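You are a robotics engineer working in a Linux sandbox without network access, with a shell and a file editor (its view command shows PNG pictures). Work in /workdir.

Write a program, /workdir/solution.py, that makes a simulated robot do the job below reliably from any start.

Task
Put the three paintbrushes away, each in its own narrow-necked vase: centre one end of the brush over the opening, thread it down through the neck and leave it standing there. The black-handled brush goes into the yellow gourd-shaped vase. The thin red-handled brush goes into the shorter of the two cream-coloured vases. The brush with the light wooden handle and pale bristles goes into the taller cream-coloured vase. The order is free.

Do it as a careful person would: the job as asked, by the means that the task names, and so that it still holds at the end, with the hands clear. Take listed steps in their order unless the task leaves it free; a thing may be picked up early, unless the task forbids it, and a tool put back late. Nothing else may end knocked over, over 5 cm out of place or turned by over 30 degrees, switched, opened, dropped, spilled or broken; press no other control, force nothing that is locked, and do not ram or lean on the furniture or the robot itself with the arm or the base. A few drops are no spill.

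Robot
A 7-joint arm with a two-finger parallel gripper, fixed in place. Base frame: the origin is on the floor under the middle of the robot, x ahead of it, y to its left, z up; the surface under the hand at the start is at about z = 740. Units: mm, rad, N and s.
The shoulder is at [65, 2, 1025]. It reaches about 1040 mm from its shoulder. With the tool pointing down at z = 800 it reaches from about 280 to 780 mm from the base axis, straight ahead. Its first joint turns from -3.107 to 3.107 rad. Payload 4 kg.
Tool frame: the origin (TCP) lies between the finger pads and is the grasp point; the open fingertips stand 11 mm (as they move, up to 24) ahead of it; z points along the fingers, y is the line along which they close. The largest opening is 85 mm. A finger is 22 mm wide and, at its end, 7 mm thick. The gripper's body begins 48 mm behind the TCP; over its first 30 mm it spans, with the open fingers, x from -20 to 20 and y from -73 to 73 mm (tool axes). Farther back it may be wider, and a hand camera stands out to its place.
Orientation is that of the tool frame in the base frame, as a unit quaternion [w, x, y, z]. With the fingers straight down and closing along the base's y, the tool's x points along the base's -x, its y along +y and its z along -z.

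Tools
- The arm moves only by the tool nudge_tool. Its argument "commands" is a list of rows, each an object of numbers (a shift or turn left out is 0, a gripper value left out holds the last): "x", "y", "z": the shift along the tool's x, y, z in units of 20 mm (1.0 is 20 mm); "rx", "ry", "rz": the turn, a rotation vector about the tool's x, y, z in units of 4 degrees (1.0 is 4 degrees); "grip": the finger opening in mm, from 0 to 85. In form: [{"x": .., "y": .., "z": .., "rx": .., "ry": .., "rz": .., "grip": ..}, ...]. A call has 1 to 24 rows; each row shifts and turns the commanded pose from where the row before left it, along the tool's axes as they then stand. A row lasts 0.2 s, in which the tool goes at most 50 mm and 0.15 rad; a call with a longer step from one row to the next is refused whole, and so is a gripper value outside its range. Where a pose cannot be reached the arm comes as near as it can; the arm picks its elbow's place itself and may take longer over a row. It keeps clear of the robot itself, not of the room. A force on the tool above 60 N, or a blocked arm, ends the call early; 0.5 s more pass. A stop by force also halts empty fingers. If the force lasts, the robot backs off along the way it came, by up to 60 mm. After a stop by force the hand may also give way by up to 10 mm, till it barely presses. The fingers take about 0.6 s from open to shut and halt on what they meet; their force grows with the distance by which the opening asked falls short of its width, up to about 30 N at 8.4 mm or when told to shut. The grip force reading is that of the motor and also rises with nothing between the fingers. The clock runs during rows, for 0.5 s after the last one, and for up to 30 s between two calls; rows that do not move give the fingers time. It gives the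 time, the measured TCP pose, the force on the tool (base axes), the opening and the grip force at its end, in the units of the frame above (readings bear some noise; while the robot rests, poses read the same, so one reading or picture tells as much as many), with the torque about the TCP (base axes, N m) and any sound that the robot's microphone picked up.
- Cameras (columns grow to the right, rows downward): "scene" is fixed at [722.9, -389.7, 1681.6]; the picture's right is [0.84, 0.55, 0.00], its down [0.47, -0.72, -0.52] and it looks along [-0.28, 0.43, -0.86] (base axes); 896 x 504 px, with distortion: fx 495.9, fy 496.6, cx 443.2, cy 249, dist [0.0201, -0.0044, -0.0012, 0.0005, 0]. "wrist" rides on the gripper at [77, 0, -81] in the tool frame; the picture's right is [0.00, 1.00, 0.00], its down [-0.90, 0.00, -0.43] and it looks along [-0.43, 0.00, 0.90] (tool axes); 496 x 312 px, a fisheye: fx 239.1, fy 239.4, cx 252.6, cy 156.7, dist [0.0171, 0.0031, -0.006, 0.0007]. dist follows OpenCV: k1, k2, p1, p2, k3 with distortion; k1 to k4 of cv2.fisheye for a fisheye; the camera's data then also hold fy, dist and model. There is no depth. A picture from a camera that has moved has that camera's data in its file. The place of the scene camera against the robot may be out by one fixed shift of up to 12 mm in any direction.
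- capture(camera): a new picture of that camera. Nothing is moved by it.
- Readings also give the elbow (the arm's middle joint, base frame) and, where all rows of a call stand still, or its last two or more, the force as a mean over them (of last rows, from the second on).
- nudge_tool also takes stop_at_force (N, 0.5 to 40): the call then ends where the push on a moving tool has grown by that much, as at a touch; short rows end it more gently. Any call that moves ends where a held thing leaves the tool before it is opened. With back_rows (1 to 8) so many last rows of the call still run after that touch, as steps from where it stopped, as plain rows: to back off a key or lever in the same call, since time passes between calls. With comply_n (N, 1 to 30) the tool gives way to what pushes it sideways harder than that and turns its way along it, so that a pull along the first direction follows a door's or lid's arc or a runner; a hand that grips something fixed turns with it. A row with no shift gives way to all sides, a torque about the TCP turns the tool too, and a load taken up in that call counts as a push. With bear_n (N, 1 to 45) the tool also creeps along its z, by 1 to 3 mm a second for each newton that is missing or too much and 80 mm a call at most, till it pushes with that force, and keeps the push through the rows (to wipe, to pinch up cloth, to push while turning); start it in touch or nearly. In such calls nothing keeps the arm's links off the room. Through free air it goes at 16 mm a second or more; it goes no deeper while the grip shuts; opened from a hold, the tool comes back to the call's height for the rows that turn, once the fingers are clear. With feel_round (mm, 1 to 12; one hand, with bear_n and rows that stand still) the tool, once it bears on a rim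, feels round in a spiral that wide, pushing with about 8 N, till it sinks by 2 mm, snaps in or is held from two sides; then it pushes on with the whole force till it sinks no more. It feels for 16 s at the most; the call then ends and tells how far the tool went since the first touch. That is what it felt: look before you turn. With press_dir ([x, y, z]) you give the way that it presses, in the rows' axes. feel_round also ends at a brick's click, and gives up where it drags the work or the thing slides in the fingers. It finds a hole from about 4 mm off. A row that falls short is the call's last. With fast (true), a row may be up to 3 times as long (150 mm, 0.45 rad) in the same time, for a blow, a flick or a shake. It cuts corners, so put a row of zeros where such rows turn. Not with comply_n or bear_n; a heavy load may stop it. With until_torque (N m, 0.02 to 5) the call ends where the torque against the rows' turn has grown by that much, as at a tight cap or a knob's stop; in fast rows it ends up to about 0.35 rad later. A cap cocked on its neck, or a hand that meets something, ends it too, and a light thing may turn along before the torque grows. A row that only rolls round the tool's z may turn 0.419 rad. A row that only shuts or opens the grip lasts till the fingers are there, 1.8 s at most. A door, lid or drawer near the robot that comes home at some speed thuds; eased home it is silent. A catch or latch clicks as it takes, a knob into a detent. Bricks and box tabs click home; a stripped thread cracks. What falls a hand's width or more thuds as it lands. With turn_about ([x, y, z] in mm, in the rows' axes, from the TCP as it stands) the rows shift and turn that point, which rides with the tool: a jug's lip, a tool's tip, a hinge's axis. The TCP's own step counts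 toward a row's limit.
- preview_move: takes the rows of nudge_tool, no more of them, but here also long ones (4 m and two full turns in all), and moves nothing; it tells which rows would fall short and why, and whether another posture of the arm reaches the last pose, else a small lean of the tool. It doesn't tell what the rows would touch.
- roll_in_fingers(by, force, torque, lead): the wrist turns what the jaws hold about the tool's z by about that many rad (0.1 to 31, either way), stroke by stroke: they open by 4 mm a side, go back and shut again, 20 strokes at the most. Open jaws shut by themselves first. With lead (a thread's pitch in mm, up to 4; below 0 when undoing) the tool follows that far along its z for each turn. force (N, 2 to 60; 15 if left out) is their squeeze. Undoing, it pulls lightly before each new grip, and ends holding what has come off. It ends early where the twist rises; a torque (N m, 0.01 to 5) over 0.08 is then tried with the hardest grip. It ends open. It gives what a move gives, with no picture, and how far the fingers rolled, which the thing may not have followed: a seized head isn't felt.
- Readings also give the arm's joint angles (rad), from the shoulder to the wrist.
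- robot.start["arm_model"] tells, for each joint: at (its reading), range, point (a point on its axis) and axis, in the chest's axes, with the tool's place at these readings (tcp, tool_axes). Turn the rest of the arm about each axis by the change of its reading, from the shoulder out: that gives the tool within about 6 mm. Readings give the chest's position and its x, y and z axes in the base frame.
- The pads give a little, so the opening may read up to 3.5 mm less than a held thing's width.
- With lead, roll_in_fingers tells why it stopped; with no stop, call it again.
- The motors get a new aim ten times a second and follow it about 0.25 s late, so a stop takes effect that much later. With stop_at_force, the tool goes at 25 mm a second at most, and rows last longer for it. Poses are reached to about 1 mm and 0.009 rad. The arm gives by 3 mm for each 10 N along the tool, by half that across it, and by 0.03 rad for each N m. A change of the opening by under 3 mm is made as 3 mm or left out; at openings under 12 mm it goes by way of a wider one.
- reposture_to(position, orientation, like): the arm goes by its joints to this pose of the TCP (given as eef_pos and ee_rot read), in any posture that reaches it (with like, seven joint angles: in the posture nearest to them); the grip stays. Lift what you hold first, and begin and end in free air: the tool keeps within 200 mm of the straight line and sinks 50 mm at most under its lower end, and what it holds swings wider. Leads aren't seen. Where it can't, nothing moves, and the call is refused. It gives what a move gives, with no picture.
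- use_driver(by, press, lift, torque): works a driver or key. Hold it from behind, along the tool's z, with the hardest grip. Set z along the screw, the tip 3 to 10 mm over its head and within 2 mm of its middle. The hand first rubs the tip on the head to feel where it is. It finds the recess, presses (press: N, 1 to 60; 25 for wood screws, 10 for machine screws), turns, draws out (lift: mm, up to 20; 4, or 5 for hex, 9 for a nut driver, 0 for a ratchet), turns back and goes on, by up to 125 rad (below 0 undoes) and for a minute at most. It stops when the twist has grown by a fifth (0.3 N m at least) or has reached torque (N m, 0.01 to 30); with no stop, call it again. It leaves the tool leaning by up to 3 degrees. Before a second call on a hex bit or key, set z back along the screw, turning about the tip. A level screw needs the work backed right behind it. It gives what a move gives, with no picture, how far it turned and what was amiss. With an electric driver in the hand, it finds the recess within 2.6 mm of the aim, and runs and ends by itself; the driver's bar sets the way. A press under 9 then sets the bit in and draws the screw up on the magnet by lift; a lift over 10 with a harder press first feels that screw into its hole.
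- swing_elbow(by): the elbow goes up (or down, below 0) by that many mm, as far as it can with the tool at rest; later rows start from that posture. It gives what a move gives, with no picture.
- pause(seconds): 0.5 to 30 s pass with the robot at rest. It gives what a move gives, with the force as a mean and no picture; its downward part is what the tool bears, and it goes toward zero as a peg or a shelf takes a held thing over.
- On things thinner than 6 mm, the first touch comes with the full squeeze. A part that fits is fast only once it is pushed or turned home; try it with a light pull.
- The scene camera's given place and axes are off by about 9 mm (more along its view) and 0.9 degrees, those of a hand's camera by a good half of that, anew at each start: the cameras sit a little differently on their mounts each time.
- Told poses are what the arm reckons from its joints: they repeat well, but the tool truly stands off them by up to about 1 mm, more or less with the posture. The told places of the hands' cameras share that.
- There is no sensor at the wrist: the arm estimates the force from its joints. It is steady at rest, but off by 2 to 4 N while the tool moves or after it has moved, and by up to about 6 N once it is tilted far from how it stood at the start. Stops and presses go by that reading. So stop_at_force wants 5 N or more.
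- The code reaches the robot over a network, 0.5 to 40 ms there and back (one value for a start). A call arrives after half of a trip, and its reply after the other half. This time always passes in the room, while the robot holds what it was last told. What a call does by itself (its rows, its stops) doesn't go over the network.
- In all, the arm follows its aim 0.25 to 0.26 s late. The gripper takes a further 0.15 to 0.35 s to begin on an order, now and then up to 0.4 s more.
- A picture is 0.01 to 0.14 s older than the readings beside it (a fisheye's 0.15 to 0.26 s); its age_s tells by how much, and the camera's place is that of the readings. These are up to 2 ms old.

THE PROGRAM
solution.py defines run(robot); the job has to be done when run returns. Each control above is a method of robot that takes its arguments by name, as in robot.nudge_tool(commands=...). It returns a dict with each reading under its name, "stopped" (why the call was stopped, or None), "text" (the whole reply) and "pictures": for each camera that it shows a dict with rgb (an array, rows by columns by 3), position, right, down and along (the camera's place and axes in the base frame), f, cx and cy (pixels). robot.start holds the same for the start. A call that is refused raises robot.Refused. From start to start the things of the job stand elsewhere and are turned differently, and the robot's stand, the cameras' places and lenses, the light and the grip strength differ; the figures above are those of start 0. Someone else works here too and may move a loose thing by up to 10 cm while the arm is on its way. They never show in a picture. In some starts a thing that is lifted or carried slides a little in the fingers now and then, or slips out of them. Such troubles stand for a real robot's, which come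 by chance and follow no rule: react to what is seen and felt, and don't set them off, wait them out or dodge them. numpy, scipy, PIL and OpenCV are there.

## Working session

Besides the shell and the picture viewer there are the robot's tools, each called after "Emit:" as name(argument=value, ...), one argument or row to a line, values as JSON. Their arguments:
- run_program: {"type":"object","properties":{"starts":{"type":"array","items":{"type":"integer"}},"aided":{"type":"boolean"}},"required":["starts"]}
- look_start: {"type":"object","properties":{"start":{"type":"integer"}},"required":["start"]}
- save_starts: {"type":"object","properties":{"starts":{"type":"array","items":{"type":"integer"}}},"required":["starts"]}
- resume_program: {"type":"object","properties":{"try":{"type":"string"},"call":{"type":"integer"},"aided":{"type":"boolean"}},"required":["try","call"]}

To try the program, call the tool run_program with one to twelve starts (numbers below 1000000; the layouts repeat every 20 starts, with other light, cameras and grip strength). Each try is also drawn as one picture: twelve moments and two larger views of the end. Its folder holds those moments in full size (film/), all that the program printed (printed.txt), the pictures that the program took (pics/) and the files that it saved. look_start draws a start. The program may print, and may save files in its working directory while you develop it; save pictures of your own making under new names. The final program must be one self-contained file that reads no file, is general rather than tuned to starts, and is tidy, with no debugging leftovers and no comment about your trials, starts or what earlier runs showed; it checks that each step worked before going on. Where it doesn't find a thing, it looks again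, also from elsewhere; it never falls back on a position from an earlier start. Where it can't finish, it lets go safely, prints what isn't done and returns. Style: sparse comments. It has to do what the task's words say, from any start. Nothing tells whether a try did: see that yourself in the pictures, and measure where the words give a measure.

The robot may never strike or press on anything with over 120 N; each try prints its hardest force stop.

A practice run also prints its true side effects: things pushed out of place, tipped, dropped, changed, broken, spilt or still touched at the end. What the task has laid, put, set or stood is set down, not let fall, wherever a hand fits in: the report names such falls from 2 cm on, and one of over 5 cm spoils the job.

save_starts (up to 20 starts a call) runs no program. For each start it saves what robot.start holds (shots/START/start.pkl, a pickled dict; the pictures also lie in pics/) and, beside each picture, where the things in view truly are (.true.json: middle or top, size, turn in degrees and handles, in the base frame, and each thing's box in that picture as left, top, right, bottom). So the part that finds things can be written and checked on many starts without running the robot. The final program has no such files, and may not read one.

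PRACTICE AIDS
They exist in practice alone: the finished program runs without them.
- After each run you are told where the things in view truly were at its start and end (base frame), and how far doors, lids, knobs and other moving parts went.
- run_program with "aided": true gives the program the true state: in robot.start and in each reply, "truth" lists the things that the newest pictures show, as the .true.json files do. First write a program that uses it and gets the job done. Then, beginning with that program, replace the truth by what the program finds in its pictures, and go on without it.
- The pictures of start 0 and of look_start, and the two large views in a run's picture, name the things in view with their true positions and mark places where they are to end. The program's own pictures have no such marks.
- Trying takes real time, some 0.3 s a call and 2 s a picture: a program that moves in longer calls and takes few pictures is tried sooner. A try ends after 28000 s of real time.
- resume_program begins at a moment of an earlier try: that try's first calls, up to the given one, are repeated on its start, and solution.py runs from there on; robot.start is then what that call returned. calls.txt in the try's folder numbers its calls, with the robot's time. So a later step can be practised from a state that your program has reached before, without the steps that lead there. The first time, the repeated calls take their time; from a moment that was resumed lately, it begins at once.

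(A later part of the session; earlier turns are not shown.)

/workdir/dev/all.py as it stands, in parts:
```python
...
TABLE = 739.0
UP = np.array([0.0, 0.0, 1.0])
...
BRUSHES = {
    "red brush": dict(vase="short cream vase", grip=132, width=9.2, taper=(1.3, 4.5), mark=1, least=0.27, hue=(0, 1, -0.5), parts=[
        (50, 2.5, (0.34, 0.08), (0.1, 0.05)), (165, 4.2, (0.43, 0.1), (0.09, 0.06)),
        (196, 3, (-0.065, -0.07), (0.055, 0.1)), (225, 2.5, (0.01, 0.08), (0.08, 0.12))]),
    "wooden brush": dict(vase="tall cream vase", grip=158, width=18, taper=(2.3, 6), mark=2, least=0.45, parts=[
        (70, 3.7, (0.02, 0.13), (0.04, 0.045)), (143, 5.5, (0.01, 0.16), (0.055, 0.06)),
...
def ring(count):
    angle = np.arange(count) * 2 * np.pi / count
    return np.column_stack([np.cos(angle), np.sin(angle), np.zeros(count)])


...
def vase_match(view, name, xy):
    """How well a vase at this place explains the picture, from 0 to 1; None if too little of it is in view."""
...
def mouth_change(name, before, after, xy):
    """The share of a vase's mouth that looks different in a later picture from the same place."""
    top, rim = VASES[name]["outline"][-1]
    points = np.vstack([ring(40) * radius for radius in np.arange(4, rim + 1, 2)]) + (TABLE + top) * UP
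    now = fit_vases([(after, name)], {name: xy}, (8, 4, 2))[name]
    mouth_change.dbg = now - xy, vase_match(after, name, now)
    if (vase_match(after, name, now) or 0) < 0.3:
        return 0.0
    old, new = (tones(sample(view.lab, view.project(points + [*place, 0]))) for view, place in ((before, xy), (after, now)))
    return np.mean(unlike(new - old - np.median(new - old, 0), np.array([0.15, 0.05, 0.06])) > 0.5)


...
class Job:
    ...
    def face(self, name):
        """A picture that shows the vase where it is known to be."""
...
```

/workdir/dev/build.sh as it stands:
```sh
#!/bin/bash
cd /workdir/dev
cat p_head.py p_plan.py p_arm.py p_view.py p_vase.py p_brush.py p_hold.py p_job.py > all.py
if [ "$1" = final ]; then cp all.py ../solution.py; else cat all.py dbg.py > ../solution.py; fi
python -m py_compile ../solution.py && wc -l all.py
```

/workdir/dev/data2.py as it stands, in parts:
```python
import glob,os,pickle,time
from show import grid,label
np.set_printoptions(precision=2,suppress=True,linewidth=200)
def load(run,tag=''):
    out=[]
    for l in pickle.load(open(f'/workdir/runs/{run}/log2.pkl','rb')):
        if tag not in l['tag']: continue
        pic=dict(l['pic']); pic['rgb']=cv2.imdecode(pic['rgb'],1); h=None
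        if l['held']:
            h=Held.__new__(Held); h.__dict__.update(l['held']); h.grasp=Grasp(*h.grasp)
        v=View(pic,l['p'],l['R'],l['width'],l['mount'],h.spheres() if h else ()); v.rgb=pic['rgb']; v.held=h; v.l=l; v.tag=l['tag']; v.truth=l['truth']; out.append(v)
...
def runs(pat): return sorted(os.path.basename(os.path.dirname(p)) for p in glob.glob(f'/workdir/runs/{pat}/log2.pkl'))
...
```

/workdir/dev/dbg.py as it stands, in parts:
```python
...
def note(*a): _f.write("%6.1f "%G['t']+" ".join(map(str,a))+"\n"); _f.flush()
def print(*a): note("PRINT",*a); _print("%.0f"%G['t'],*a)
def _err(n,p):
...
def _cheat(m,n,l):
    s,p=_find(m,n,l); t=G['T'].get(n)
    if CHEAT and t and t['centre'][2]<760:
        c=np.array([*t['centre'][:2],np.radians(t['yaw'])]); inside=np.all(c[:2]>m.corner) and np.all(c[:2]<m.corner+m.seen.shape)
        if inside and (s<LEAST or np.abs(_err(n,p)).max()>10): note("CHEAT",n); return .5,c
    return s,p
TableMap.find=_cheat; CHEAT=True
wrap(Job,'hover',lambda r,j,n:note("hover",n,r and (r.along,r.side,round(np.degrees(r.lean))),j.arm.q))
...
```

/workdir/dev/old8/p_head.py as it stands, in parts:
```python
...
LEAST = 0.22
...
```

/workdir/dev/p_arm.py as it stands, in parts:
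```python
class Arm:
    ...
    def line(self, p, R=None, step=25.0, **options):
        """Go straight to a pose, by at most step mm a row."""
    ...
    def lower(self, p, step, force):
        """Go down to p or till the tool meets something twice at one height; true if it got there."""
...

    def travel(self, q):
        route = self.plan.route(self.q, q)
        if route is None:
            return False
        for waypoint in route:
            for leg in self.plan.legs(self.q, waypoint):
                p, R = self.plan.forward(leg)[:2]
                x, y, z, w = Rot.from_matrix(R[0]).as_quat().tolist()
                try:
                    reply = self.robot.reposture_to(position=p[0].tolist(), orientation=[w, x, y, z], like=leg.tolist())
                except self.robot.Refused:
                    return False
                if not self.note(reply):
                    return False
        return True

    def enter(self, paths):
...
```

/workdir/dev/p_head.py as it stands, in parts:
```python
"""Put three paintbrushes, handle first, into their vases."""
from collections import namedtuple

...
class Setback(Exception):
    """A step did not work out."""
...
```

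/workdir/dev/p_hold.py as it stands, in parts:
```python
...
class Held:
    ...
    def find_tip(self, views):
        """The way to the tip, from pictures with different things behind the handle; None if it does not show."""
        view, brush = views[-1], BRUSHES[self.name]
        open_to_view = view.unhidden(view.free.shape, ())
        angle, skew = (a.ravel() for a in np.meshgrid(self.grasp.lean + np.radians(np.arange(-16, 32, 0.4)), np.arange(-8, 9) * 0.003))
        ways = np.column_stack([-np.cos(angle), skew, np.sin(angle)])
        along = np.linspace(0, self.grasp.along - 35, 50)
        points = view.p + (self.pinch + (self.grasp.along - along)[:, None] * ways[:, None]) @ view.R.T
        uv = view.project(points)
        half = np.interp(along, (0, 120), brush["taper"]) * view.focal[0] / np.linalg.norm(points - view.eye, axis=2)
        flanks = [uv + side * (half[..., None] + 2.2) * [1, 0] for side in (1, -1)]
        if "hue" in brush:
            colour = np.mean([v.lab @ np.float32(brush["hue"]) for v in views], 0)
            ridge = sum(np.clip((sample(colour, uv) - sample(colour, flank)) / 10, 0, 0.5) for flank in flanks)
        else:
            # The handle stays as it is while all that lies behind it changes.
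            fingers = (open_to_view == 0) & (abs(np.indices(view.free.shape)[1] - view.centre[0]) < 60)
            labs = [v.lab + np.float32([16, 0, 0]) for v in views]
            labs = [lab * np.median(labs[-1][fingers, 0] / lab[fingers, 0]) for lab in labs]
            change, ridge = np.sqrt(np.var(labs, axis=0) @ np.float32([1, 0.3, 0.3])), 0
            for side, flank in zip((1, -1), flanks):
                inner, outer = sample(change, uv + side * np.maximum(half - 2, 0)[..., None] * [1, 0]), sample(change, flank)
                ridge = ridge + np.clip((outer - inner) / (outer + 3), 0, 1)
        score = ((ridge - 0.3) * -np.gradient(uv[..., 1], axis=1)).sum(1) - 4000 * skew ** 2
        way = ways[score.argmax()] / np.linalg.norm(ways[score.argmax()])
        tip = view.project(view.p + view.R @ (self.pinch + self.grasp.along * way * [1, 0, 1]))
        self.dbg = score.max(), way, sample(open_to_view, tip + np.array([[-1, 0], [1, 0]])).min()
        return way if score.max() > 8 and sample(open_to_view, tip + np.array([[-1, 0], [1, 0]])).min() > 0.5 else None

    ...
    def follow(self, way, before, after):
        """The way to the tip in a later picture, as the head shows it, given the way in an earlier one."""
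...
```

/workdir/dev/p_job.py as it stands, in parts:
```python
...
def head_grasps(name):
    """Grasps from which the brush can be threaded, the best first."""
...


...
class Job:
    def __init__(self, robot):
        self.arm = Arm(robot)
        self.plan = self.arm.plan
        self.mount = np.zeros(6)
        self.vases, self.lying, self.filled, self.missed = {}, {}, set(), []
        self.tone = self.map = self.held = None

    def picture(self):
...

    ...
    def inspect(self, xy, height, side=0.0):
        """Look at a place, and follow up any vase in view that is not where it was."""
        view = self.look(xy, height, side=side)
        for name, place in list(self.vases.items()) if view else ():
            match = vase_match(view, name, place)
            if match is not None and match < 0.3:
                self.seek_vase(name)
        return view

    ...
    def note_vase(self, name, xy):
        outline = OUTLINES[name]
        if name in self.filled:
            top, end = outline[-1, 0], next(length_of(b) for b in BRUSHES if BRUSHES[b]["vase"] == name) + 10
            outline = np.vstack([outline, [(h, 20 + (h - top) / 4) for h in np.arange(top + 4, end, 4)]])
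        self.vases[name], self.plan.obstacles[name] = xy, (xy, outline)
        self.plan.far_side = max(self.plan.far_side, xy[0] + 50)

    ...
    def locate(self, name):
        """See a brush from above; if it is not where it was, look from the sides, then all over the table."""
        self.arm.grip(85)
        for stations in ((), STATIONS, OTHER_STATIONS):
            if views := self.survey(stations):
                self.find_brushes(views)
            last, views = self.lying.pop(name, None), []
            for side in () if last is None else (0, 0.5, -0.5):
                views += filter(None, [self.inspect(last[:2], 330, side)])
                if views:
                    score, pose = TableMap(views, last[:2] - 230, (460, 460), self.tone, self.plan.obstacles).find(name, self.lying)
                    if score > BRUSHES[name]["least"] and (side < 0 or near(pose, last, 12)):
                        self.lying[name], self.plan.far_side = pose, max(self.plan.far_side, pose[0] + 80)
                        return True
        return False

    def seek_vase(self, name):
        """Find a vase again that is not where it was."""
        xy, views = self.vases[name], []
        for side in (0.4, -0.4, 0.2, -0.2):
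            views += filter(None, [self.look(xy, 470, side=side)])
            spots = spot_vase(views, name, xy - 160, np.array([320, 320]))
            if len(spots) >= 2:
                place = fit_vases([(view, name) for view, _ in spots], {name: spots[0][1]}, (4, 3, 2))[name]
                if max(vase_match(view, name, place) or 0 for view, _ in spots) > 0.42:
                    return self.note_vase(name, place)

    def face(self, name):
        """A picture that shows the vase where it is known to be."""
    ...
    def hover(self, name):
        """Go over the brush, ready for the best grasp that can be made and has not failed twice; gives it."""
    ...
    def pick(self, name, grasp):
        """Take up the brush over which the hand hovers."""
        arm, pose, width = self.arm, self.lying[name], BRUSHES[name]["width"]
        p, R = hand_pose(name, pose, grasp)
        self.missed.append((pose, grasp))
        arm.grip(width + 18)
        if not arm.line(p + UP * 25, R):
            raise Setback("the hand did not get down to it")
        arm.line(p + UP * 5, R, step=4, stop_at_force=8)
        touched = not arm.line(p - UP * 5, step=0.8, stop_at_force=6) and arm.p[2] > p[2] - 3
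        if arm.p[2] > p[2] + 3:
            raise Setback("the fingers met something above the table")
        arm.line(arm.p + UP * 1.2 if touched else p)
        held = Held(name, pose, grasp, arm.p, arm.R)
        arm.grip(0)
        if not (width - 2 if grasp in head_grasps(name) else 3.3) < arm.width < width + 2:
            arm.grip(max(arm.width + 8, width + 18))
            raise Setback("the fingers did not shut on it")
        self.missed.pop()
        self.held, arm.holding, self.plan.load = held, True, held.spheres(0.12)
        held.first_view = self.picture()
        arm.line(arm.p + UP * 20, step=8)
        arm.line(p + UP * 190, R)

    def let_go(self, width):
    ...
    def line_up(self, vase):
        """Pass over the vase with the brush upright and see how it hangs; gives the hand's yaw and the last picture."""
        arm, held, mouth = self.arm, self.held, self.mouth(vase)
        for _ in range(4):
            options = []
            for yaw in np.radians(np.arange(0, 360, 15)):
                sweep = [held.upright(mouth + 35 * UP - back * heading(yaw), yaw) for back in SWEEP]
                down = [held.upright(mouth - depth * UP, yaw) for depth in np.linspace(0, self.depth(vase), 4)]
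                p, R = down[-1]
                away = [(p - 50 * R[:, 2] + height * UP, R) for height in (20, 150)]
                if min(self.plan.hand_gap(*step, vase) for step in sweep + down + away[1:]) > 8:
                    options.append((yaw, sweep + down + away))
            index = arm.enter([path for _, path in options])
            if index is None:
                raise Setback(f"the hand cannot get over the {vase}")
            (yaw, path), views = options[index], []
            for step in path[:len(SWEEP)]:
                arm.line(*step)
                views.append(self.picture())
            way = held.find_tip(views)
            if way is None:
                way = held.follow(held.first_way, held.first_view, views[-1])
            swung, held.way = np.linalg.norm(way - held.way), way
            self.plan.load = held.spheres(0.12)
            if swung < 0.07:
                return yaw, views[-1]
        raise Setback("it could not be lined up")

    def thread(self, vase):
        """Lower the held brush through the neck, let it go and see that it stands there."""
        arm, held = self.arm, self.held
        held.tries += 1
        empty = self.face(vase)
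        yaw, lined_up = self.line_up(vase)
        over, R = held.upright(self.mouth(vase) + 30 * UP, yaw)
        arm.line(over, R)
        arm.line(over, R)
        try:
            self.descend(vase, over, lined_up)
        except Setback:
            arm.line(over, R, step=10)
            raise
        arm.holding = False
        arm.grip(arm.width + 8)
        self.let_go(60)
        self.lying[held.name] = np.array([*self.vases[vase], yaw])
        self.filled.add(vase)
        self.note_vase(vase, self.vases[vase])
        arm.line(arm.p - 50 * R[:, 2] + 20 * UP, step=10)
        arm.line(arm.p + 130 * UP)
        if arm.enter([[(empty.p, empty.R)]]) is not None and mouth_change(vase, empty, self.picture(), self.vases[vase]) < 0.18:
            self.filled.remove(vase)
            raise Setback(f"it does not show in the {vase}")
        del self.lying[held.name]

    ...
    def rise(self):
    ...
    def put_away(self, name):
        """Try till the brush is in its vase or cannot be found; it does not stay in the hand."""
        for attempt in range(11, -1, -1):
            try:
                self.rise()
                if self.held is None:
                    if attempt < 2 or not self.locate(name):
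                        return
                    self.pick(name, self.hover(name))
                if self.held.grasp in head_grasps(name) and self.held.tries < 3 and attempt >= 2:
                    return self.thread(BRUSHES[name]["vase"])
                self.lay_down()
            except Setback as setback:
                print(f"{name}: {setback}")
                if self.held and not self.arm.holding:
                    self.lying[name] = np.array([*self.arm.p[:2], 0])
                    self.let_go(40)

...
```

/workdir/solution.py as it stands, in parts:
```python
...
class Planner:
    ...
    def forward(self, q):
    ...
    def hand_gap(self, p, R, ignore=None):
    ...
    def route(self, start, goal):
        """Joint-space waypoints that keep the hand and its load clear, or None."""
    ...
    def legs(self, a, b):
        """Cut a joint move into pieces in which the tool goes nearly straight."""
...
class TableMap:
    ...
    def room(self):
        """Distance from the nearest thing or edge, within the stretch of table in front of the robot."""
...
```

View /workdir/dev/x.png

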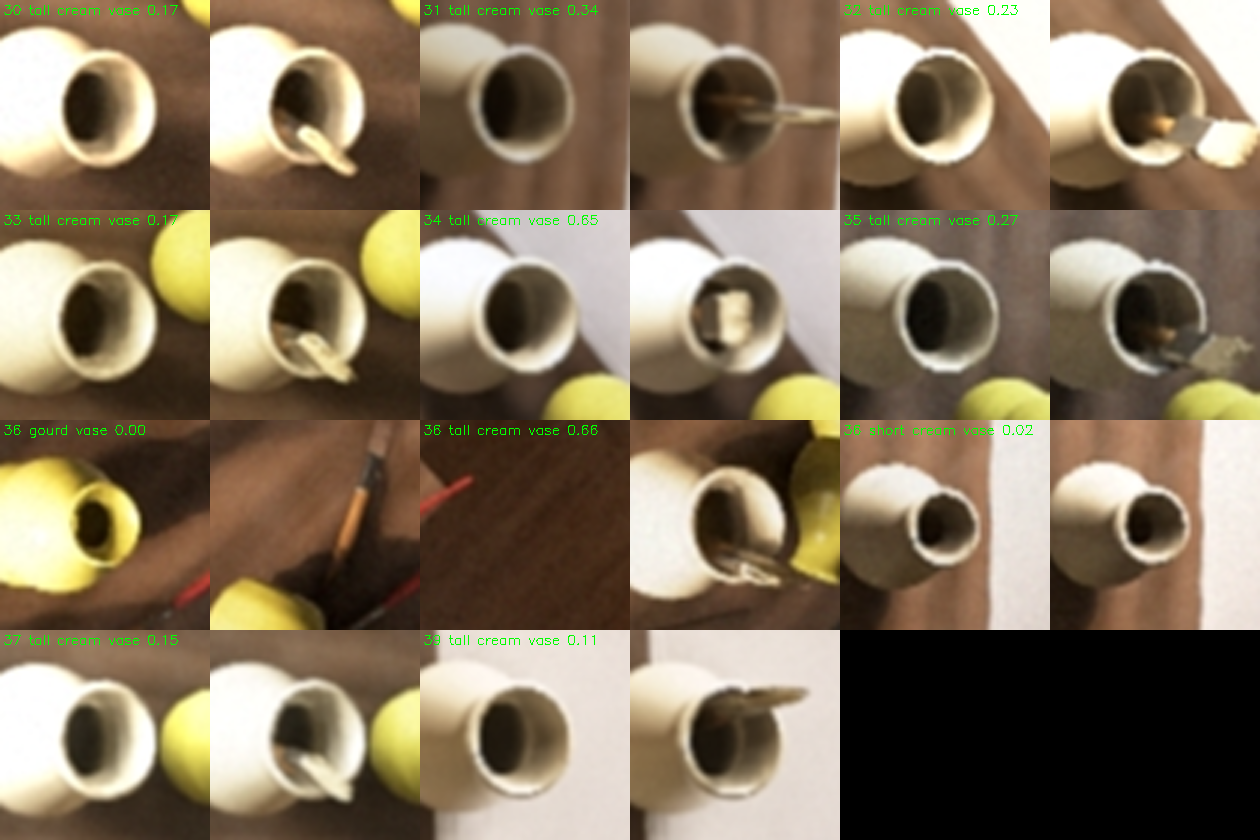

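```bash
cd /workdir/dev && python - <<'E'
s=open('p_vase.py').read()
s=s.replace('''    points = np.vstack([ring(40) * radius for radius in np.arange(4, rim + 1, 2)]) + (TABLE + top) * UP
''','''    points = np.vstack([ring(40) * radius + (TABLE + top + over) * UP for radius in np.arange(4, rim + 1, 2) for over in (0, 25)])
''')
open('p_vase.py','w').write(s)
E
./build.sh; cat > x2.py <<'E'
exec(open('all.py').read()); exec(open('data2.py').read())
for run in runs('008*'):
    A=load(run); face=[]
    for v in A:
        if v.tag.endswith('face/inspect/look'):
            n=BRUSHES[v.l['name']]['vase']
            if face and np.abs(face[-1].p-v.p).max()<5 and (vase_match(v,n,v.l['vases'][n]) or 0)>.35: print('   EMPTY',run,n,'%.3f'%mouth_change(n,face[-1],v,v.l['vases'][n]))
            face.append(v)
        if v.tag.endswith('put_away/thread'):
            n=BRUSHES[v.l['name']]['vase']; xy=v.l['vases'][n]; print(run[-2:],n[:5],'%.2f'%mouth_change(n,face[-1],v,xy),end='; ')
E
python x2.py
```

```text
1052 all.py
30 gourd 0.57; 30 short 0.37; 30 tall  0.15; 31 tall  0.34; 31 gourd 0.50; 31 short 0.35; 32 gourd 0.43; 32 tall  0.25; 32 short 0.36; 33 tall  0.13; 33 gourd 0.41; 33 short 0.32; 34 short 0.46; 34 gourd 0.54; 34 tall  0.38; 35 short 0.45;    EMPTY 008_start35 gourd vase 0.013
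   EMPTY 008_start35 gourd vase 0.008
35 gourd 0.39; 35 tall  0.27; 36 gourd 0.00; 36 tall  0.20; 36 short 0.03; 36 short 0.41; 37 short 0.28; 37 tall  0.13; 37 gourd 0.38; 38 short 0.33; 38 gourd 0.30; 39 short 0.37; 39 gourd 0.46; 39 tall  0.10; 
```

```bash
cd /workdir/runs && cat 008*/notes.txt 007*/notes.txt | awk '/=====/{n=$3} / tip /{print n,$3,$5,$7,$9,$13,$14}' | sort -k1,1 -k2,2n | awk '{a[$1]=a[$1]" "$2"("$4-$6")"} END{for(k in a) print k":"a[k]}'; grep -h picked 00[78]*/notes.txt | awk '{print $3,$5}' | sort | uniq -c | tr '\n' ';'
```

```text
wooden: 32.9(-0.1) 37.6(0.8) 44.61(22) 45.0(-0.8) 45.89(22.5) 47.09(21.4) 49.51(27.5) 50.5(-0.6) 51.81(20.7) 52.09(28.8) 57.5(2.2) 59.05(22.2) 60.1(-0.4) 60.8(-0.4) 63.50(17.7) 66.82(21.8) 66.9(-0.5) 67.06(21.7) 67.76(21.1) 68.67(21.7) 70.4(-0.9) 70.9(-0.5) 74.1(-0.5)
red: 6.08(20.6) 11.90(27.3) 12.66(27.9) 14.55(13.1) 17.2(6) 17.5(7.2) 17.50(21.6) 17.6(3.8) 17.6(6) 17.7(4) 18.0(3.8) 19.97(31.3) 23.27(20.5) 24.58(22.9) 25.43(21) 25.86(31.3) 26.00(17.1) 26.03(17.1) 26.36(17.2) 26.4(0.7) 26.48(20.7) 26.66(20.9) 27.54(15.6) 27.57(20.4) 27.74(16.7) 27.97(17.8) 28.2(0.4) 28.6(0) 28.7(0.5) 29.26(20.7) 30.9(1) 30.90(19.8) 31.2(-0.2) 31.3(0.1) 31.46(21.2) 32.6(-0.2) 36.8(0.6) 46.43(20.5) 49.26(17) 50.98(19.9)
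black: 19.7(9.3) 20.4(9.4) 26.91(21.9) 29.7(-0.7) 37.7(7.5) 39.8(7.6) 40.3(-1.3) 41.60(22.1) 44.9(-1) 51.4(-0.3) 51.5(-1) 52.95(21.8) 53.6(-1.4) 56.55(22) 57.1(-1.5) 58.42(20.1) 58.9(-0.4) 58.91(16.9) 58.94(21.2) 59.0(-0.7) 59.8(-1) 59.80(20.1) 61.85(16) 62.3(0) 65.89(22.9) 72.40(19.3)
      2 black 10.8;      4 black 11.2;      2 black 11.6;      2 black 11.9;     15 black 12.0;      3 black 12.1;      1 black 12.2;      1 black 8.0;      9 red 9.1;     13 red 9.2;      4 red 9.3;      1 wooden 11.1;      1 wooden 11.2;      2 wooden 11.6;      1 wooden 11.7;      1 wooden 17.8;      4 wooden 17.9;     12 wooden 18.0;      4 wooden 18.1;
```

```bash
cd /workdir/runs && grep -B8 -A12 "tip 37.7" 008*/notes.txt | cut -c1-190; grep -B3 -A8 "tip 57.5" 008*/notes.txt | cut -c1-190
```

```text
008_start33/notes.txt- 254.0 find black brush (461, 461) 0.42 [-1.8  1.4 -0.4] next 0.18
008_start33/notes.txt- 259.8 hover black brush (152, 1, 17) [ 0.3  0.5 -0.1  1.5  0.1  1.4  0.3]
008_start33/notes.txt- 263.0 moved black brush [402.0, 75.0, 746.0] [431.0, 109.0, 745.0] 39.0 17
008_start33/notes.txt- 264.6 moved black brush [431.0, 109.0, 745.0] [442.0, 122.0, 746.0] 40.0 2
008_start33/notes.txt- 267.8 stop stopped in row 13: the force on the tool changed by as much as was asked; the commanded pose now lies on the r [444.6, 112.3, 765.1] [0.7, -2.5, 0.9]
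008_start33/notes.txt- 269.6 moved black brush [442.0, 122.0, 746.0] [449.0, 115.0, 745.0] 39.0 9
008_start33/notes.txt- 273.6 picked black brush 10.8
008_start33/notes.txt- 276.4 vase gourd vase [618.6 101.8] [-0.4  0.8]
008_start33/notes.txt: 290.8 tip 37.7 clear 1.0 angle 25.4 was 16.9 skew -0.006 true 17.9 
008_start33/notes.txt- 290.8 follow 0.99 0.97 0.8
008_start33/notes.txt- 303.5 tip 39.8 clear 1.0 angle 25.0 was 25.4 skew -0.006 true 17.4 
008_start33/notes.txt- 303.5 follow 0.99 0.99 0.0
008_start33/notes.txt- 307.1 lower True [0.3 0.2 0. ]
008_start33/notes.txt- 308.2 mouth gourd vase 1.71
008_start33/notes.txt- 308.2 follow 0.25 0.14 2.2
008_start33/notes.txt- 311.3 lower True [-0.8  0.1  0.3]
008_start33/notes.txt- 314.6 lower True [ 0.3 -0.4 -0.5]
008_start33/notes.txt- 317.6 vase gourd vase [618.6 101.8] [-0.4  0.8]
008_start33/notes.txt- 327.4 change gourd vase 0.51 (array([0. , 0.3]), np.float64(0.6767325108421897))
008_start33/notes.txt- 327.4 end black brush [-4.  1. 25.] 86
008_start33/notes.txt- 327.4 ===== red brush
008_start35/notes.txt- 416.5 hover wooden brush (158, 1, 22) [0.9 1.  0.1 0.6 0.3 1.7 1.2]
008_start35/notes.txt- 430.3 picked wooden brush 18.0
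008_start35/notes.txt- 434.9 vase tall cream vase [535.2 210.6] [1.2 0.6]
008_start35/notes.txt: 454.0 tip 57.5 clear 1.0 angle 23.2 was 22.0 skew 0.003 true 21.0 
008_start35/notes.txt- 454.0 follow 0.95 0.92 1.2
008_start35/notes.txt- 457.7 lower True [ 0.1 -0.5  0. ]
008_start35/notes.txt- 458.7 mouth tall cream vase 1.53
008_start35/notes.txt- 458.7 follow 0.96 0.90 1.8
008_start35/notes.txt- 462.1 lower True [-0.2 -0.2 -0.9]
008_start35/notes.txt- 465.4 lower True [ 0.1 -0.1  0.7]
008_start35/notes.txt- 467.6 vase tall cream vase [535.2 210.6] [1.2 0.6]
008_start35/notes.txt- 482.2 change tall cream vase 0.27 (array([ 0.1, -0.4]), np.float64(0.6644646824970764))
```

```bash
cd /workdir/dev && cp old8/p_vase.py p_vase.py && python - <<'E'
def sub(f,a,b):
    s=open(f).read(); assert s.count(a)==1,(f,a,s.count(a)); open(f,'w').write(s.replace(a,b))
sub('p_arm.py','''        route = self.plan.route(self.q, q)
        if route is None:
            return False
        for waypoint in route:
            for leg in self.plan.legs(self.q, waypoint):
                p, R = self.plan.forward(leg)[:2]
                x, y, z, w = Rot.from_matrix(R[0]).as_quat().tolist()
                try:
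                    reply = self.robot.reposture_to(position=p[0].tolist(), orientation=[w, x, y, z], like=leg.tolist())
                except self.robot.Refused:
                    return False
                if not self.note(reply):
                    return False
        return True
''','''        route = self.plan.route(self.q, q)
        return route is not None and all(self.swing(leg) for waypoint in route for leg in self.plan.legs(self.q, waypoint))
''')
sub('p_arm.py','''    def travel(self, q):''','''    def swing(self, q, splits=3):
        """Go by the joints to a posture, in halves if the whole move is refused."""
        p, R = self.plan.forward(q)[:2]
        x, y, z, w = Rot.from_matrix(R[0]).as_quat().tolist()
        try:
            return self.note(self.robot.reposture_to(position=p[0].tolist(), orientation=[w, x, y, z], like=q.tolist()))
        except self.robot.Refused:
            return splits > 0 and self.swing((self.q + q) / 2, splits - 1) and self.swing(q, splits - 1)

    def travel(self, q):''')
# job
sub('p_job.py','''        self.tone = self.map = self.held = None
''','''        self.unseen = Counter()
        self.tone = self.map = self.held = None
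''')
sub('p_head.py','import namedtuple','import Counter, namedtuple')
sub('p_job.py','''            if match is not None and match < 0.3:
''','''            if match is not None and match < 0.3 and self.unseen[name] < 4:
''')
sub('p_job.py','''                    return self.note_vase(name, place)
''','''                    return self.note_vase(name, place)
        self.unseen[name] += 1
''')
sub('p_job.py','''        self.vases[name], self.plan.obstacles[name] = xy, (xy, outline)
''','''        self.vases[name], self.plan.obstacles[name], self.unseen[name] = xy, (xy, outline), 0
''')
sub('p_job.py','max(self.plan.far_side, pose[0] + 80)','max(self.plan.far_side, min(pose[0] + 80, 800))')
sub('p_job.py','''        if not arm.line(p + UP * 25, R):
            raise Setback("the hand did not get down to it")
        arm.line(p + UP * 5, R, step=4, stop_at_force=8)
''','''        arm.line(p + UP * 110, R)
        if not arm.lower(p + UP * 25, 5, 12):
            raise Setback("the hand did not get down to it")
        arm.line(p + UP * 5, R, step=4, stop_at_force=8)
''')
sub('p_job.py','''        if not (width - 2 if grasp in head_grasps(name) else 3.3) < arm.width < width + 2:
''','''        # A brush is this wide only round its head grip, so the opening also tells where along it the fingers are.
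        if not (width - 0.5 if grasp in head_grasps(name) else 3.3) < arm.width < width + 1:
''')
sub('p_job.py','''        arm.line(arm.p + UP * 20, step=8)
        arm.line(p + UP * 190, R)
''','''        self.lift(pose, p, R)

    def lift(self, pose, p, R):
        """Lift the held brush; if it lay near an edge, bring it in over the table where there is room."""
        inward = np.append(np.maximum([450, -100] - pose[:2], 0), 0)
        self.arm.line(p + UP * 20, step=8)
        for height in (40, 120) if inward.any() else ():
            low = p + UP * height
            path = np.vstack([np.linspace(low, low + inward, 10), np.linspace(low, p + UP * 190, 10) + inward])
            if self.plan.hand_gap(path, R).min() > 15:
                self.arm.line(low, R)
                self.arm.line(low + inward, R)
                p = p + inward
                break
        self.arm.line(p + UP * 190, R)
''')
sub('p_job.py','''            if way is None:
                way = held.follow(held.first_way, held.first_view, views[-1])
''','''            if way is None:
                # A fresh grip sets it straight again; if the tip stays hidden even then, the head has to tell.
                self.unseen[held.name] += 1
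                if self.unseen[held.name] < 3:
                    held.tries = TRIES
                    raise Setback("its tip does not show")
                way = held.follow(held.first_way, held.first_view, views[-1])
''')
sub('p_job.py','self.picture(), self.vases[vase]) < 0.18','self.picture(), self.vases[vase]) < 0.055')
sub('p_job.py','''        for attempt in range(11, -1, -1):
            try:
                self.rise()
                if self.held is None:
                    if attempt < 2 or not self.locate(name):
                        return
                    self.pick(name, self.hover(name))
                if self.held.grasp in head_grasps(name) and self.held.tries < 3 and attempt >= 2:
                    return self.thread(BRUSHES[name]["vase"])
''','''        vase = BRUSHES[name]["vase"]
        for to_go in range(16, 0, -1):
            hopeless = to_go <= 2 or self.unseen[vase] >= 4
            try:
                self.rise()
                if self.held is None:
                    if hopeless or not self.locate(name):
                        return
                    self.pick(name, self.hover(name))
                if self.held.grasp in head_grasps(name) and self.held.tries < TRIES and not hopeless:
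                    return self.thread(vase)
''')
sub('p_head.py','SWEEP = ','TRIES = 3\nSWEEP = ')
sub('p_hold.py','score.max() > 8 and','score.max() > (10 if "hue" in brush else 23) and')
sub('dbg.py',"if CHEAT and t and t['centre'][2]<760:","if t and 735<t['centre'][2]<760:")
sub('dbg.py',"""if inside and (s<LEAST or np.abs(_err(n,p)).max()>10): note("CHEAT",n); return .5,c""","""if inside and (s<BRUSHES[n]['least'] or np.abs(_err(n,p)).max()>10): note("MISFOUND",n)""")
sub('dbg.py',"; CHEAT=True","")
E
./build.sh; grep -n "truth" ../solution.py | cut -c1-120
```

```text
1074 all.py
1092:        for t in o.get('truth',[]):
1115:    G['log'].append(dict(tag='/'.join(st),pic=pic,p=v.p,R=v.R,width=v.width,truth=dict(G['T']),time=G['t'],mount=j.
```

Emit:
run_program(
  starts=[40,41,42,43,44,45,46,47,48,49,50,51],
  aided=true,
)

```text
start 40: the program ran to its end; ended at 394 s after 257 calls; force stops 0; side effects: none; picture: runs/010_start40/film.png
truly, at the start (base frame, mm): black engobe brush middle [479.0, 369.0, 746.0], turned 70.0 degrees; gourd vase middle [633.0, 104.0, 815.0], turned -32.0 degrees; slatted pine stand middle [2077.0, -815.0, 617.0], turned -90.0 degrees; art brush middle [693.0, -97.0, 744.0], turned 43.0 degrees; bone-dry bud vase middle [528.0, -152.0, 797.0], turned 154.0 degrees; slip brush middle [566.0, 394.0, 746.0], turned 85.0 degrees; oatmeal glazed vase middle [663.0, 259.0, 815.0], turned 86.0 degrees
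truly, at the end (base frame, mm): black engobe brush middle [633.0, 99.0, 840.0], turned -79.0 degrees; gourd vase middle [633.0, 104.0, 815.0], turned -32.0 degrees; art brush middle [528.0, -140.0, 858.0], turned 91.0 degrees; bone-dry bud vase middle [528.0, -152.0, 797.0], turned 154.0 degrees; slip brush middle [664.0, 250.0, 846.0], turned -90.0 degrees; oatmeal glazed vase middle [663.0, 259.0, 815.0], turned 86.0 degrees
104 red brush: the fingers did not shut on it

start 41: the program ran to its end; ended at 296 s after 198 calls; force stops 0; side effects: none; picture: runs/010_start41/film.png
truly, at the start (base frame, mm): black engobe brush middle [455.0, 180.0, 746.0], turned 3.0 degrees; gourd vase middle [705.0, -5.0, 815.0], turned -154.0 degrees; slatted pine stand middle [2027.0, -815.0, 617.0], turned -90.0 degrees; art brush middle [488.0, 40.0, 744.0], turned 45.0 degrees; bone-dry bud vase middle [388.0, -152.0, 797.0], turned 88.0 degrees; slip brush middle [486.0, 576.0, 746.0], turned 127.0 degrees; oatmeal glazed vase middle [707.0, 274.0, 815.0], turned -145.0 degrees
truly, at the end (base frame, mm): black engobe brush middle [701.0, -1.0, 841.0], turned 136.0 degrees; gourd vase middle [705.0, -5.0, 815.0], turned -154.0 degrees; slatted pine stand middle [2027.0, -815.0, 617.0], turned -90.0 degrees; art brush middle [391.0, -141.0, 858.0], turned 67.0 degrees; bone-dry bud vase middle [388.0, -152.0, 797.0], turned 88.0 degrees; slip brush middle [711.0, 280.0, 847.0], turned 53.0 degrees; oatmeal glazed vase middle [707.0, 274.0, 815.0], turned -145.0 degrees; wire scoring tool middle [623.0, 409.0, 746.0], turned -86.0 degrees; wooden spoon middle [662.0, 550.0, 747.0], turned -89.0 degrees; large clay slab middle [778.0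, 455.0, 756.0], turned -85.0 degrees

start 42: the program ran to its end; ended at 260 s after 173 calls; force stops 0; side effects: none; picture: runs/010_start42/film.png
truly, at the start (base frame, mm): black engobe brush middle [473.0, 279.0, 746.0], turned -168.0 degrees; gourd vase middle [566.0, 181.0, 815.0], turned -46.0 degrees; slatted pine stand middle [2027.0, -865.0, 617.0], turned -90.0 degrees; art brush middle [341.0, -98.0, 744.0], turned -86.0 degrees; bone-dry bud vase middle [642.0, -209.0, 797.0], turned 121.0 degrees; slip brush middle [496.0, 449.0, 746.0], turned -128.0 degrees; oatmeal glazed vase middle [518.0, 66.0, 815.0], turned 172.0 degrees; wire scoring tool middle [623.0, 359.0, 746.0], turned -86.0 degrees
truly, at the end (base frame, mm): black engobe brush middle [568.0, 177.0, 840.0], turned -67.0 degrees; gourd vase middle [566.0, 181.0, 815.0], turned -46.0 degrees; slatted pine stand middle [2027.0, -865.0, 617.0], turned -90.0 degrees; art brush middle [641.0, -198.0, 855.0], turned 92.0 degrees; bone-dry bud vase middle [642.0, -209.0, 797.0], turned 121.0 degrees; slip brush middle [511.0, 73.0, 846.0], turned 142.0 degrees; oatmeal glazed vase middle [518.0, 66.0, 815.0], turned 172.0 degrees; slip jar middle [879.0, -17.0, 806.0], turned -92.0 degrees; smooth glass jar middle [1010.0, -187.0, 803.0], turned -106.0 degrees

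start 43: the program ran to its end; ended at 289 s after 195 calls; force stops 0; side effects: none; picture: runs/010_start43/film.png
truly, at the start (base frame, mm): black engobe brush middle [424.0, 97.0, 746.0], turned 166.0 degrees; gourd vase middle [633.0, 26.0, 815.0], turned 32.0 degrees; slatted pine stand middle [1977.0, -815.0, 617.0], turned -90.0 degrees; art brush middle [428.0, -67.0, 744.0], turned -70.0 degrees; bone-dry bud vase middle [613.0, -174.0, 797.0], turned 134.0 degrees; slip brush middle [453.0, 272.0, 746.0], turned 124.0 degrees; oatmeal glazed vase middle [590.0, 195.0, 815.0], turned 152.0 degrees
truly, at the end (base frame, mm): black engobe brush middle [632.0, 22.0, 840.0], turned -105.0 degrees; gourd vase middle [633.0, 26.0, 815.0], turned 32.0 degrees; slatted pine stand middle [1977.0, -815.0, 617.0], turned -90.0 degrees; art brush middle [614.0, -163.0, 855.0], turned 85.0 degrees; bone-dry bud vase middle [613.0, -174.0, 797.0], turned 134.0 degrees; slip brush middle [588.0, 186.0, 846.0], turned -107.0 degrees; oatmeal glazed vase middle [590.0, 195.0, 815.0], turned 152.0 degrees; slip jar middle [829.0, 33.0, 806.0], turned -92.0 degrees

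start 44: the program ran to its end; ended at 282 s after 188 calls; force stops 0; side effects: none; picture: runs/010_start44/film.png
truly, at the start (base frame, mm): black engobe brush middle [467.0, 80.0, 746.0], turned -90.0 degrees; gourd vase middle [562.0, 54.0, 815.0], turned 19.0 degrees; slatted pine stand middle [2027.0, -815.0, 617.0], turned -90.0 degrees; art brush middle [509.0, -72.0, 744.0], turned -12.0 degrees; bone-dry bud vase middle [691.0, -124.0, 798.0], turned -156.0 degrees; slip brush middle [461.0, 355.0, 746.0], turned -29.0 degrees; oatmeal glazed vase middle [692.0, 193.0, 815.0], turned -55.0 degrees
truly, at the end (base frame, mm): black engobe brush middle [559.0, 57.0, 840.0], turned 152.0 degrees; gourd vase middle [562.0, 54.0, 815.0], turned 19.0 degrees; slatted pine stand middle [2027.0, -815.0, 617.0], turned -90.0 degrees; art brush middle [684.0, -134.0, 858.0], turned -129.0 degrees; bone-dry bud vase middle [691.0, -124.0, 798.0], turned -156.0 degrees; slip brush middle [684.0, 199.0, 846.0], turned 138.0 degrees; oatmeal glazed vase middle [692.0, 193.0, 815.0], turned -55.0 degrees; wire scoring tool middle [623.0, 409.0, 746.0], turned -86.0 degrees; large clay slab middle [778.0, 455.0, 756.0], turned -85.0 degrees; wooden spoon middle [662.0, 550.0, 747.0], turned -89.0 degrees; small clay block middle [861.0, 462.0, 761.0], turned -98.0 degrees; plywood work board middle [812.0, 535.0, 744.0], turned -88.0 degrees
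132 black brush: the fingers did not shut on it

start 45: the program ran to its end; ended at 330 s after 215 calls; force stops 0; side effects: none; picture: runs/010_start45/film.png
truly, at the start (base frame, mm): black engobe brush middle [497.0, 166.0, 746.0], turned -124.0 degrees; gourd vase middle [657.0, 80.0, 815.0], turned 144.0 degrees; slatted pine stand middle [2027.0, -765.0, 617.0], turned -90.0 degrees; art brush middle [514.0, -28.0, 744.0], turned 57.0 degrees; bone-dry bud vase middle [700.0, -134.0, 798.0], turned -171.0 degrees; slip brush middle [483.0, 554.0, 746.0], turned 163.0 degrees; oatmeal glazed vase middle [598.0, 323.0, 815.0], turned -99.0 degrees
truly, at the end (base frame, mm): black engobe brush middle [654.0, 85.0, 840.0], turned 127.0 degrees; gourd vase middle [657.0, 80.0, 815.0], turned 144.0 degrees; slatted pine stand middle [2027.0, -765.0, 617.0], turned -90.0 degrees; art brush middle [688.0, -135.0, 858.0], turned 177.0 degrees; bone-dry bud vase middle [700.0, -134.0, 798.0], turned -171.0 degrees; slip brush middle [596.0, 314.0, 846.0], turned -99.0 degrees; oatmeal glazed vase middle [598.0, 323.0, 815.0], turned -99.0 degrees; wire scoring tool middle [623.0, 459.0, 746.0], turned -86.0 degrees
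211 wooden brush: it slipped out of the fingers
251 wooden brush: it slipped out of the fingers

start 46: the program ran to its end; ended at 348 s after 217 calls; force stops 0; side effects: none; picture: runs/010_start46/film.png
truly, at the start (base frame, mm): black engobe brush middle [612.0, 45.0, 746.0], turned 171.0 degrees; gourd vase middle [613.0, 163.0, 815.0], turned 13.0 degrees; slatted pine stand middle [2027.0, -815.0, 617.0], turned -90.0 degrees; art brush middle [644.0, -63.0, 744.0], turned 10.0 degrees; bone-dry bud vase middle [474.0, -178.0, 797.0], turned -160.0 degrees; slip brush middle [537.0, 581.0, 746.0], turned -70.0 degrees; oatmeal glazed vase middle [650.0, 270.0, 815.0], turned -90.0 degrees
truly, at the end (base frame, mm): black engobe brush middle [613.0, 158.0, 840.0], turned -93.0 degrees; gourd vase middle [613.0, 163.0, 815.0], turned 13.0 degrees; slatted pine stand middle [2027.0, -815.0, 617.0], turned -90.0 degrees; art brush middle [477.0, -167.0, 858.0], turned 76.0 degrees; bone-dry bud vase middle [474.0, -178.0, 797.0], turned -160.0 degrees; slip brush middle [643.0, 275.0, 846.0], turned 140.0 degrees; oatmeal glazed vase middle [650.0, 270.0, 815.0], turned -90.0 degrees; wire scoring tool middle [623.0, 409.0, 746.0], turned -86.0 degrees; wooden spoon middle [662.0, 550.0, 747.0], turned -89.0 degrees; large clay slab middle [778.0, 455.0, 756.0], turned -85.0 degrees; small clay block middle [861.0, 462.0, 761.0], turned -98.0 degrees; plywood work board middle [812.0, 535.0, 744.0], turned -88.0 degrees; clay lid middle [782.0, 605.0, 756.0], turned -90.0 degrees; clay knob middle [858.0, 550.0, 762.0], turned -90.0 degrees
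71 red brush: the fingers did not shut on it

start 47: the program ran to its end; ended at 354 s after 239 calls; force stops 0; side effects: none; picture: runs/010_start47/film.png
truly, at the start (base frame, mm): black engobe brush middle [450.0, 271.0, 746.0], turned 84.0 degrees; gourd vase middle [533.0, 235.0, 815.0], turned -133.0 degrees; slatted pine stand middle [2027.0, -765.0, 617.0], turned -90.0 degrees; art brush middle [483.0, 47.0, 744.0], turned 12.0 degrees; bone-dry bud vase middle [459.0, -93.0, 797.0], turned 158.0 degrees; slip brush middle [416.0, 543.0, 746.0], turned 82.0 degrees; oatmeal glazed vase middle [663.0, 152.0, 815.0], turned 16.0 degrees
truly, at the end (base frame, mm): black engobe brush middle [529.0, 237.0, 840.0], turned 158.0 degrees; gourd vase middle [533.0, 235.0, 815.0], turned -133.0 degrees; slatted pine stand middle [2027.0, -765.0, 617.0], turned -90.0 degrees; art brush middle [459.0, -82.0, 855.0], turned 90.0 degrees; bone-dry bud vase middle [459.0, -93.0, 797.0], turned 158.0 degrees; slip brush middle [660.0, 143.0, 846.0], turned -110.0 degrees; oatmeal glazed vase middle [663.0, 152.0, 815.0], turned 16.0 degrees; wire scoring tool middle [623.0, 459.0, 746.0], turned -86.0 degrees
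162 black brush: it slid in the fingers
228 wooden brush: the fingers did not shut on it

start 48: the program ran to its end; ended at 411 s after 259 calls; force stops 0; side effects: none; picture: runs/010_start48/film.png
truly, at the start (base frame, mm): black engobe brush middle [433.0, 39.0, 746.0], turned -138.0 degrees; gourd vase middle [590.0, -31.0, 815.0], turned 61.0 degrees; slatted pine stand middle [2027.0, -865.0, 617.0], turned -90.0 degrees; art brush middle [677.0, -194.0, 744.0], turned 122.0 degrees; bone-dry bud vase middle [549.0, -224.0, 797.0], turned 65.0 degrees; slip brush middle [550.0, 184.0, 746.0], turned -83.0 degrees; oatmeal glazed vase middle [442.0, 199.0, 815.0], turned -171.0 degrees
truly, at the end (base frame, mm): black engobe brush middle [586.0, -34.0, 840.0], turned -130.0 degrees; gourd vase middle [590.0, -31.0, 815.0], turned 61.0 degrees; slatted pine stand middle [2027.0, -865.0, 617.0], turned -90.0 degrees; art brush middle [542.0, -234.0, 858.0], turned -116.0 degrees; bone-dry bud vase middle [549.0, -224.0, 797.0], turned 65.0 degrees; slip brush middle [435.0, 205.0, 846.0], turned 139.0 degrees; oatmeal glazed vase middle [442.0, 199.0, 815.0], turned -171.0 degrees
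214 red brush: the fingers did not shut on it

start 49: the program ran to its end; ended at 360 s after 232 calls; force stops 0; side effects: none; picture: runs/010_start49/film.png
truly, at the start (base frame, mm): black engobe brush middle [354.0, 1.0, 746.0], turned -78.0 degrees; gourd vase middle [656.0, 90.0, 815.0], turned 105.0 degrees; slatted pine stand middle [2027.0, -865.0, 617.0], turned -90.0 degrees; art brush middle [421.0, -217.0, 744.0], turned 33.0 degrees; bone-dry bud vase middle [589.0, -138.0, 797.0], turned 89.0 degrees; slip brush middle [487.0, 265.0, 746.0], turned 109.0 degrees; oatmeal glazed vase middle [538.0, 49.0, 815.0], turned -91.0 degrees
truly, at the end (base frame, mm): black engobe brush middle [653.0, 93.0, 840.0], turned 127.0 degrees; gourd vase middle [656.0, 90.0, 815.0], turned 105.0 degrees; art brush middle [583.0, -148.0, 858.0], turned -126.0 degrees; bone-dry bud vase middle [589.0, -138.0, 797.0], turned 89.0 degrees; slip brush middle [534.0, 40.0, 846.0], turned -118.0 degrees; oatmeal glazed vase middle [538.0, 49.0, 815.0], turned -91.0 degrees
147 black brush: it slipped out of the fingers
196 black brush: it slipped out of the fingers

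start 50: the program ran to its end; ended at 1251 s after 785 calls; force stops 0; side effects: none; picture: runs/010_start50/film.png
truly, at the start (base frame, mm): black engobe brush middle [343.0, 200.0, 746.0], turned 61.0 degrees; gourd vase middle [545.0, 87.0, 815.0], turned 148.0 degrees; slatted pine stand middle [1977.0, -815.0, 617.0], turned -90.0 degrees; art brush middle [390.0, -124.0, 744.0], turned 41.0 degrees; bone-dry bud vase middle [645.0, -168.0, 798.0], turned -77.0 degrees; slip brush middle [326.0, 548.0, 746.0], turned -77.0 degrees; oatmeal glazed vase middle [459.0, 235.0, 815.0], turned -102.0 degrees
truly, at the end (base frame, mm): black engobe brush middle [498.0, 352.0, 745.0], turned 120.0 degrees; gourd vase middle [545.0, 87.0, 815.0], turned 148.0 degrees; art brush middle [639.0, -157.0, 858.0], turned 112.0 degrees; bone-dry bud vase middle [645.0, -168.0, 798.0], turned -77.0 degrees; slip brush middle [453.0, 231.0, 846.0], turned -155.0 degrees; oatmeal glazed vase middle [459.0, 235.0, 815.0], turned -102.0 degrees; wire scoring tool middle [573.0, 409.0, 746.0], turned -86.0 degrees; wooden spoon middle [612.0, 550.0, 747.0], turned -89.0 degrees; large clay slab middle [728.0, 455.0, 756.0], turned -85.0 degrees; plywood work board middle [762.0, 535.0, 744.0], turned -88.0 degrees; small clay block middle [811.0, 462.0, 761.0], turned -98.0 degrees; clay lid middle [732.0, 605.0, 756.0], turned -90.0 degrees; clay knob middle [808.0, 550.0, 762.0], turned -90.0 degrees
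108 black brush: it slipped out of the fingers
180 black brush: the fingers did not shut on it
204 black brush: the fingers did not shut on it
269 black brush: the fingers did not shut on it
294 black brush: the fingers did not shut on it
396 black brush: the fingers did not shut on it
422 black brush: the fingers did not shut on it
618 wooden brush: it slipped out of the fingers
653 wooden brush: it slipped out of the fingers
1251 Not done: the black brush is not in the gourd vase.

start 51: the program ran to its end; ended at 255 s after 175 calls; force stops 0; side effects: none; picture: runs/010_start51/film.png
truly, at the start (base frame, mm): black engobe brush middle [529.0, 67.0, 746.0], turned 170.0 degrees; gourd vase middle [688.0, 5.0, 815.0], turned 155.0 degrees; slatted pine stand middle [2027.0, -815.0, 617.0], turned -90.0 degrees; art brush middle [350.0, -92.0, 744.0], turned 81.0 degrees; bone-dry bud vase middle [522.0, -70.0, 797.0], turned -153.0 degrees; slip brush middle [520.0, 296.0, 746.0], turned -177.0 degrees; oatmeal glazed vase middle [547.0, 219.0, 815.0], turned 91.0 degrees
truly, at the end (base frame, mm): black engobe brush middle [684.0, 1.0, 840.0], turned -124.0 degrees; gourd vase middle [688.0, 5.0, 815.0], turned 155.0 degrees; slatted pine stand middle [2027.0, -815.0, 617.0], turned -90.0 degrees; art brush middle [521.0, -82.0, 858.0], turned -92.0 degrees; bone-dry bud vase middle [522.0, -70.0, 797.0], turned -153.0 degrees; slip brush middle [541.0, 227.0, 846.0], turned 127.0 degrees; oatmeal glazed vase middle [547.0, 219.0, 815.0], turned 91.0 degrees
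```

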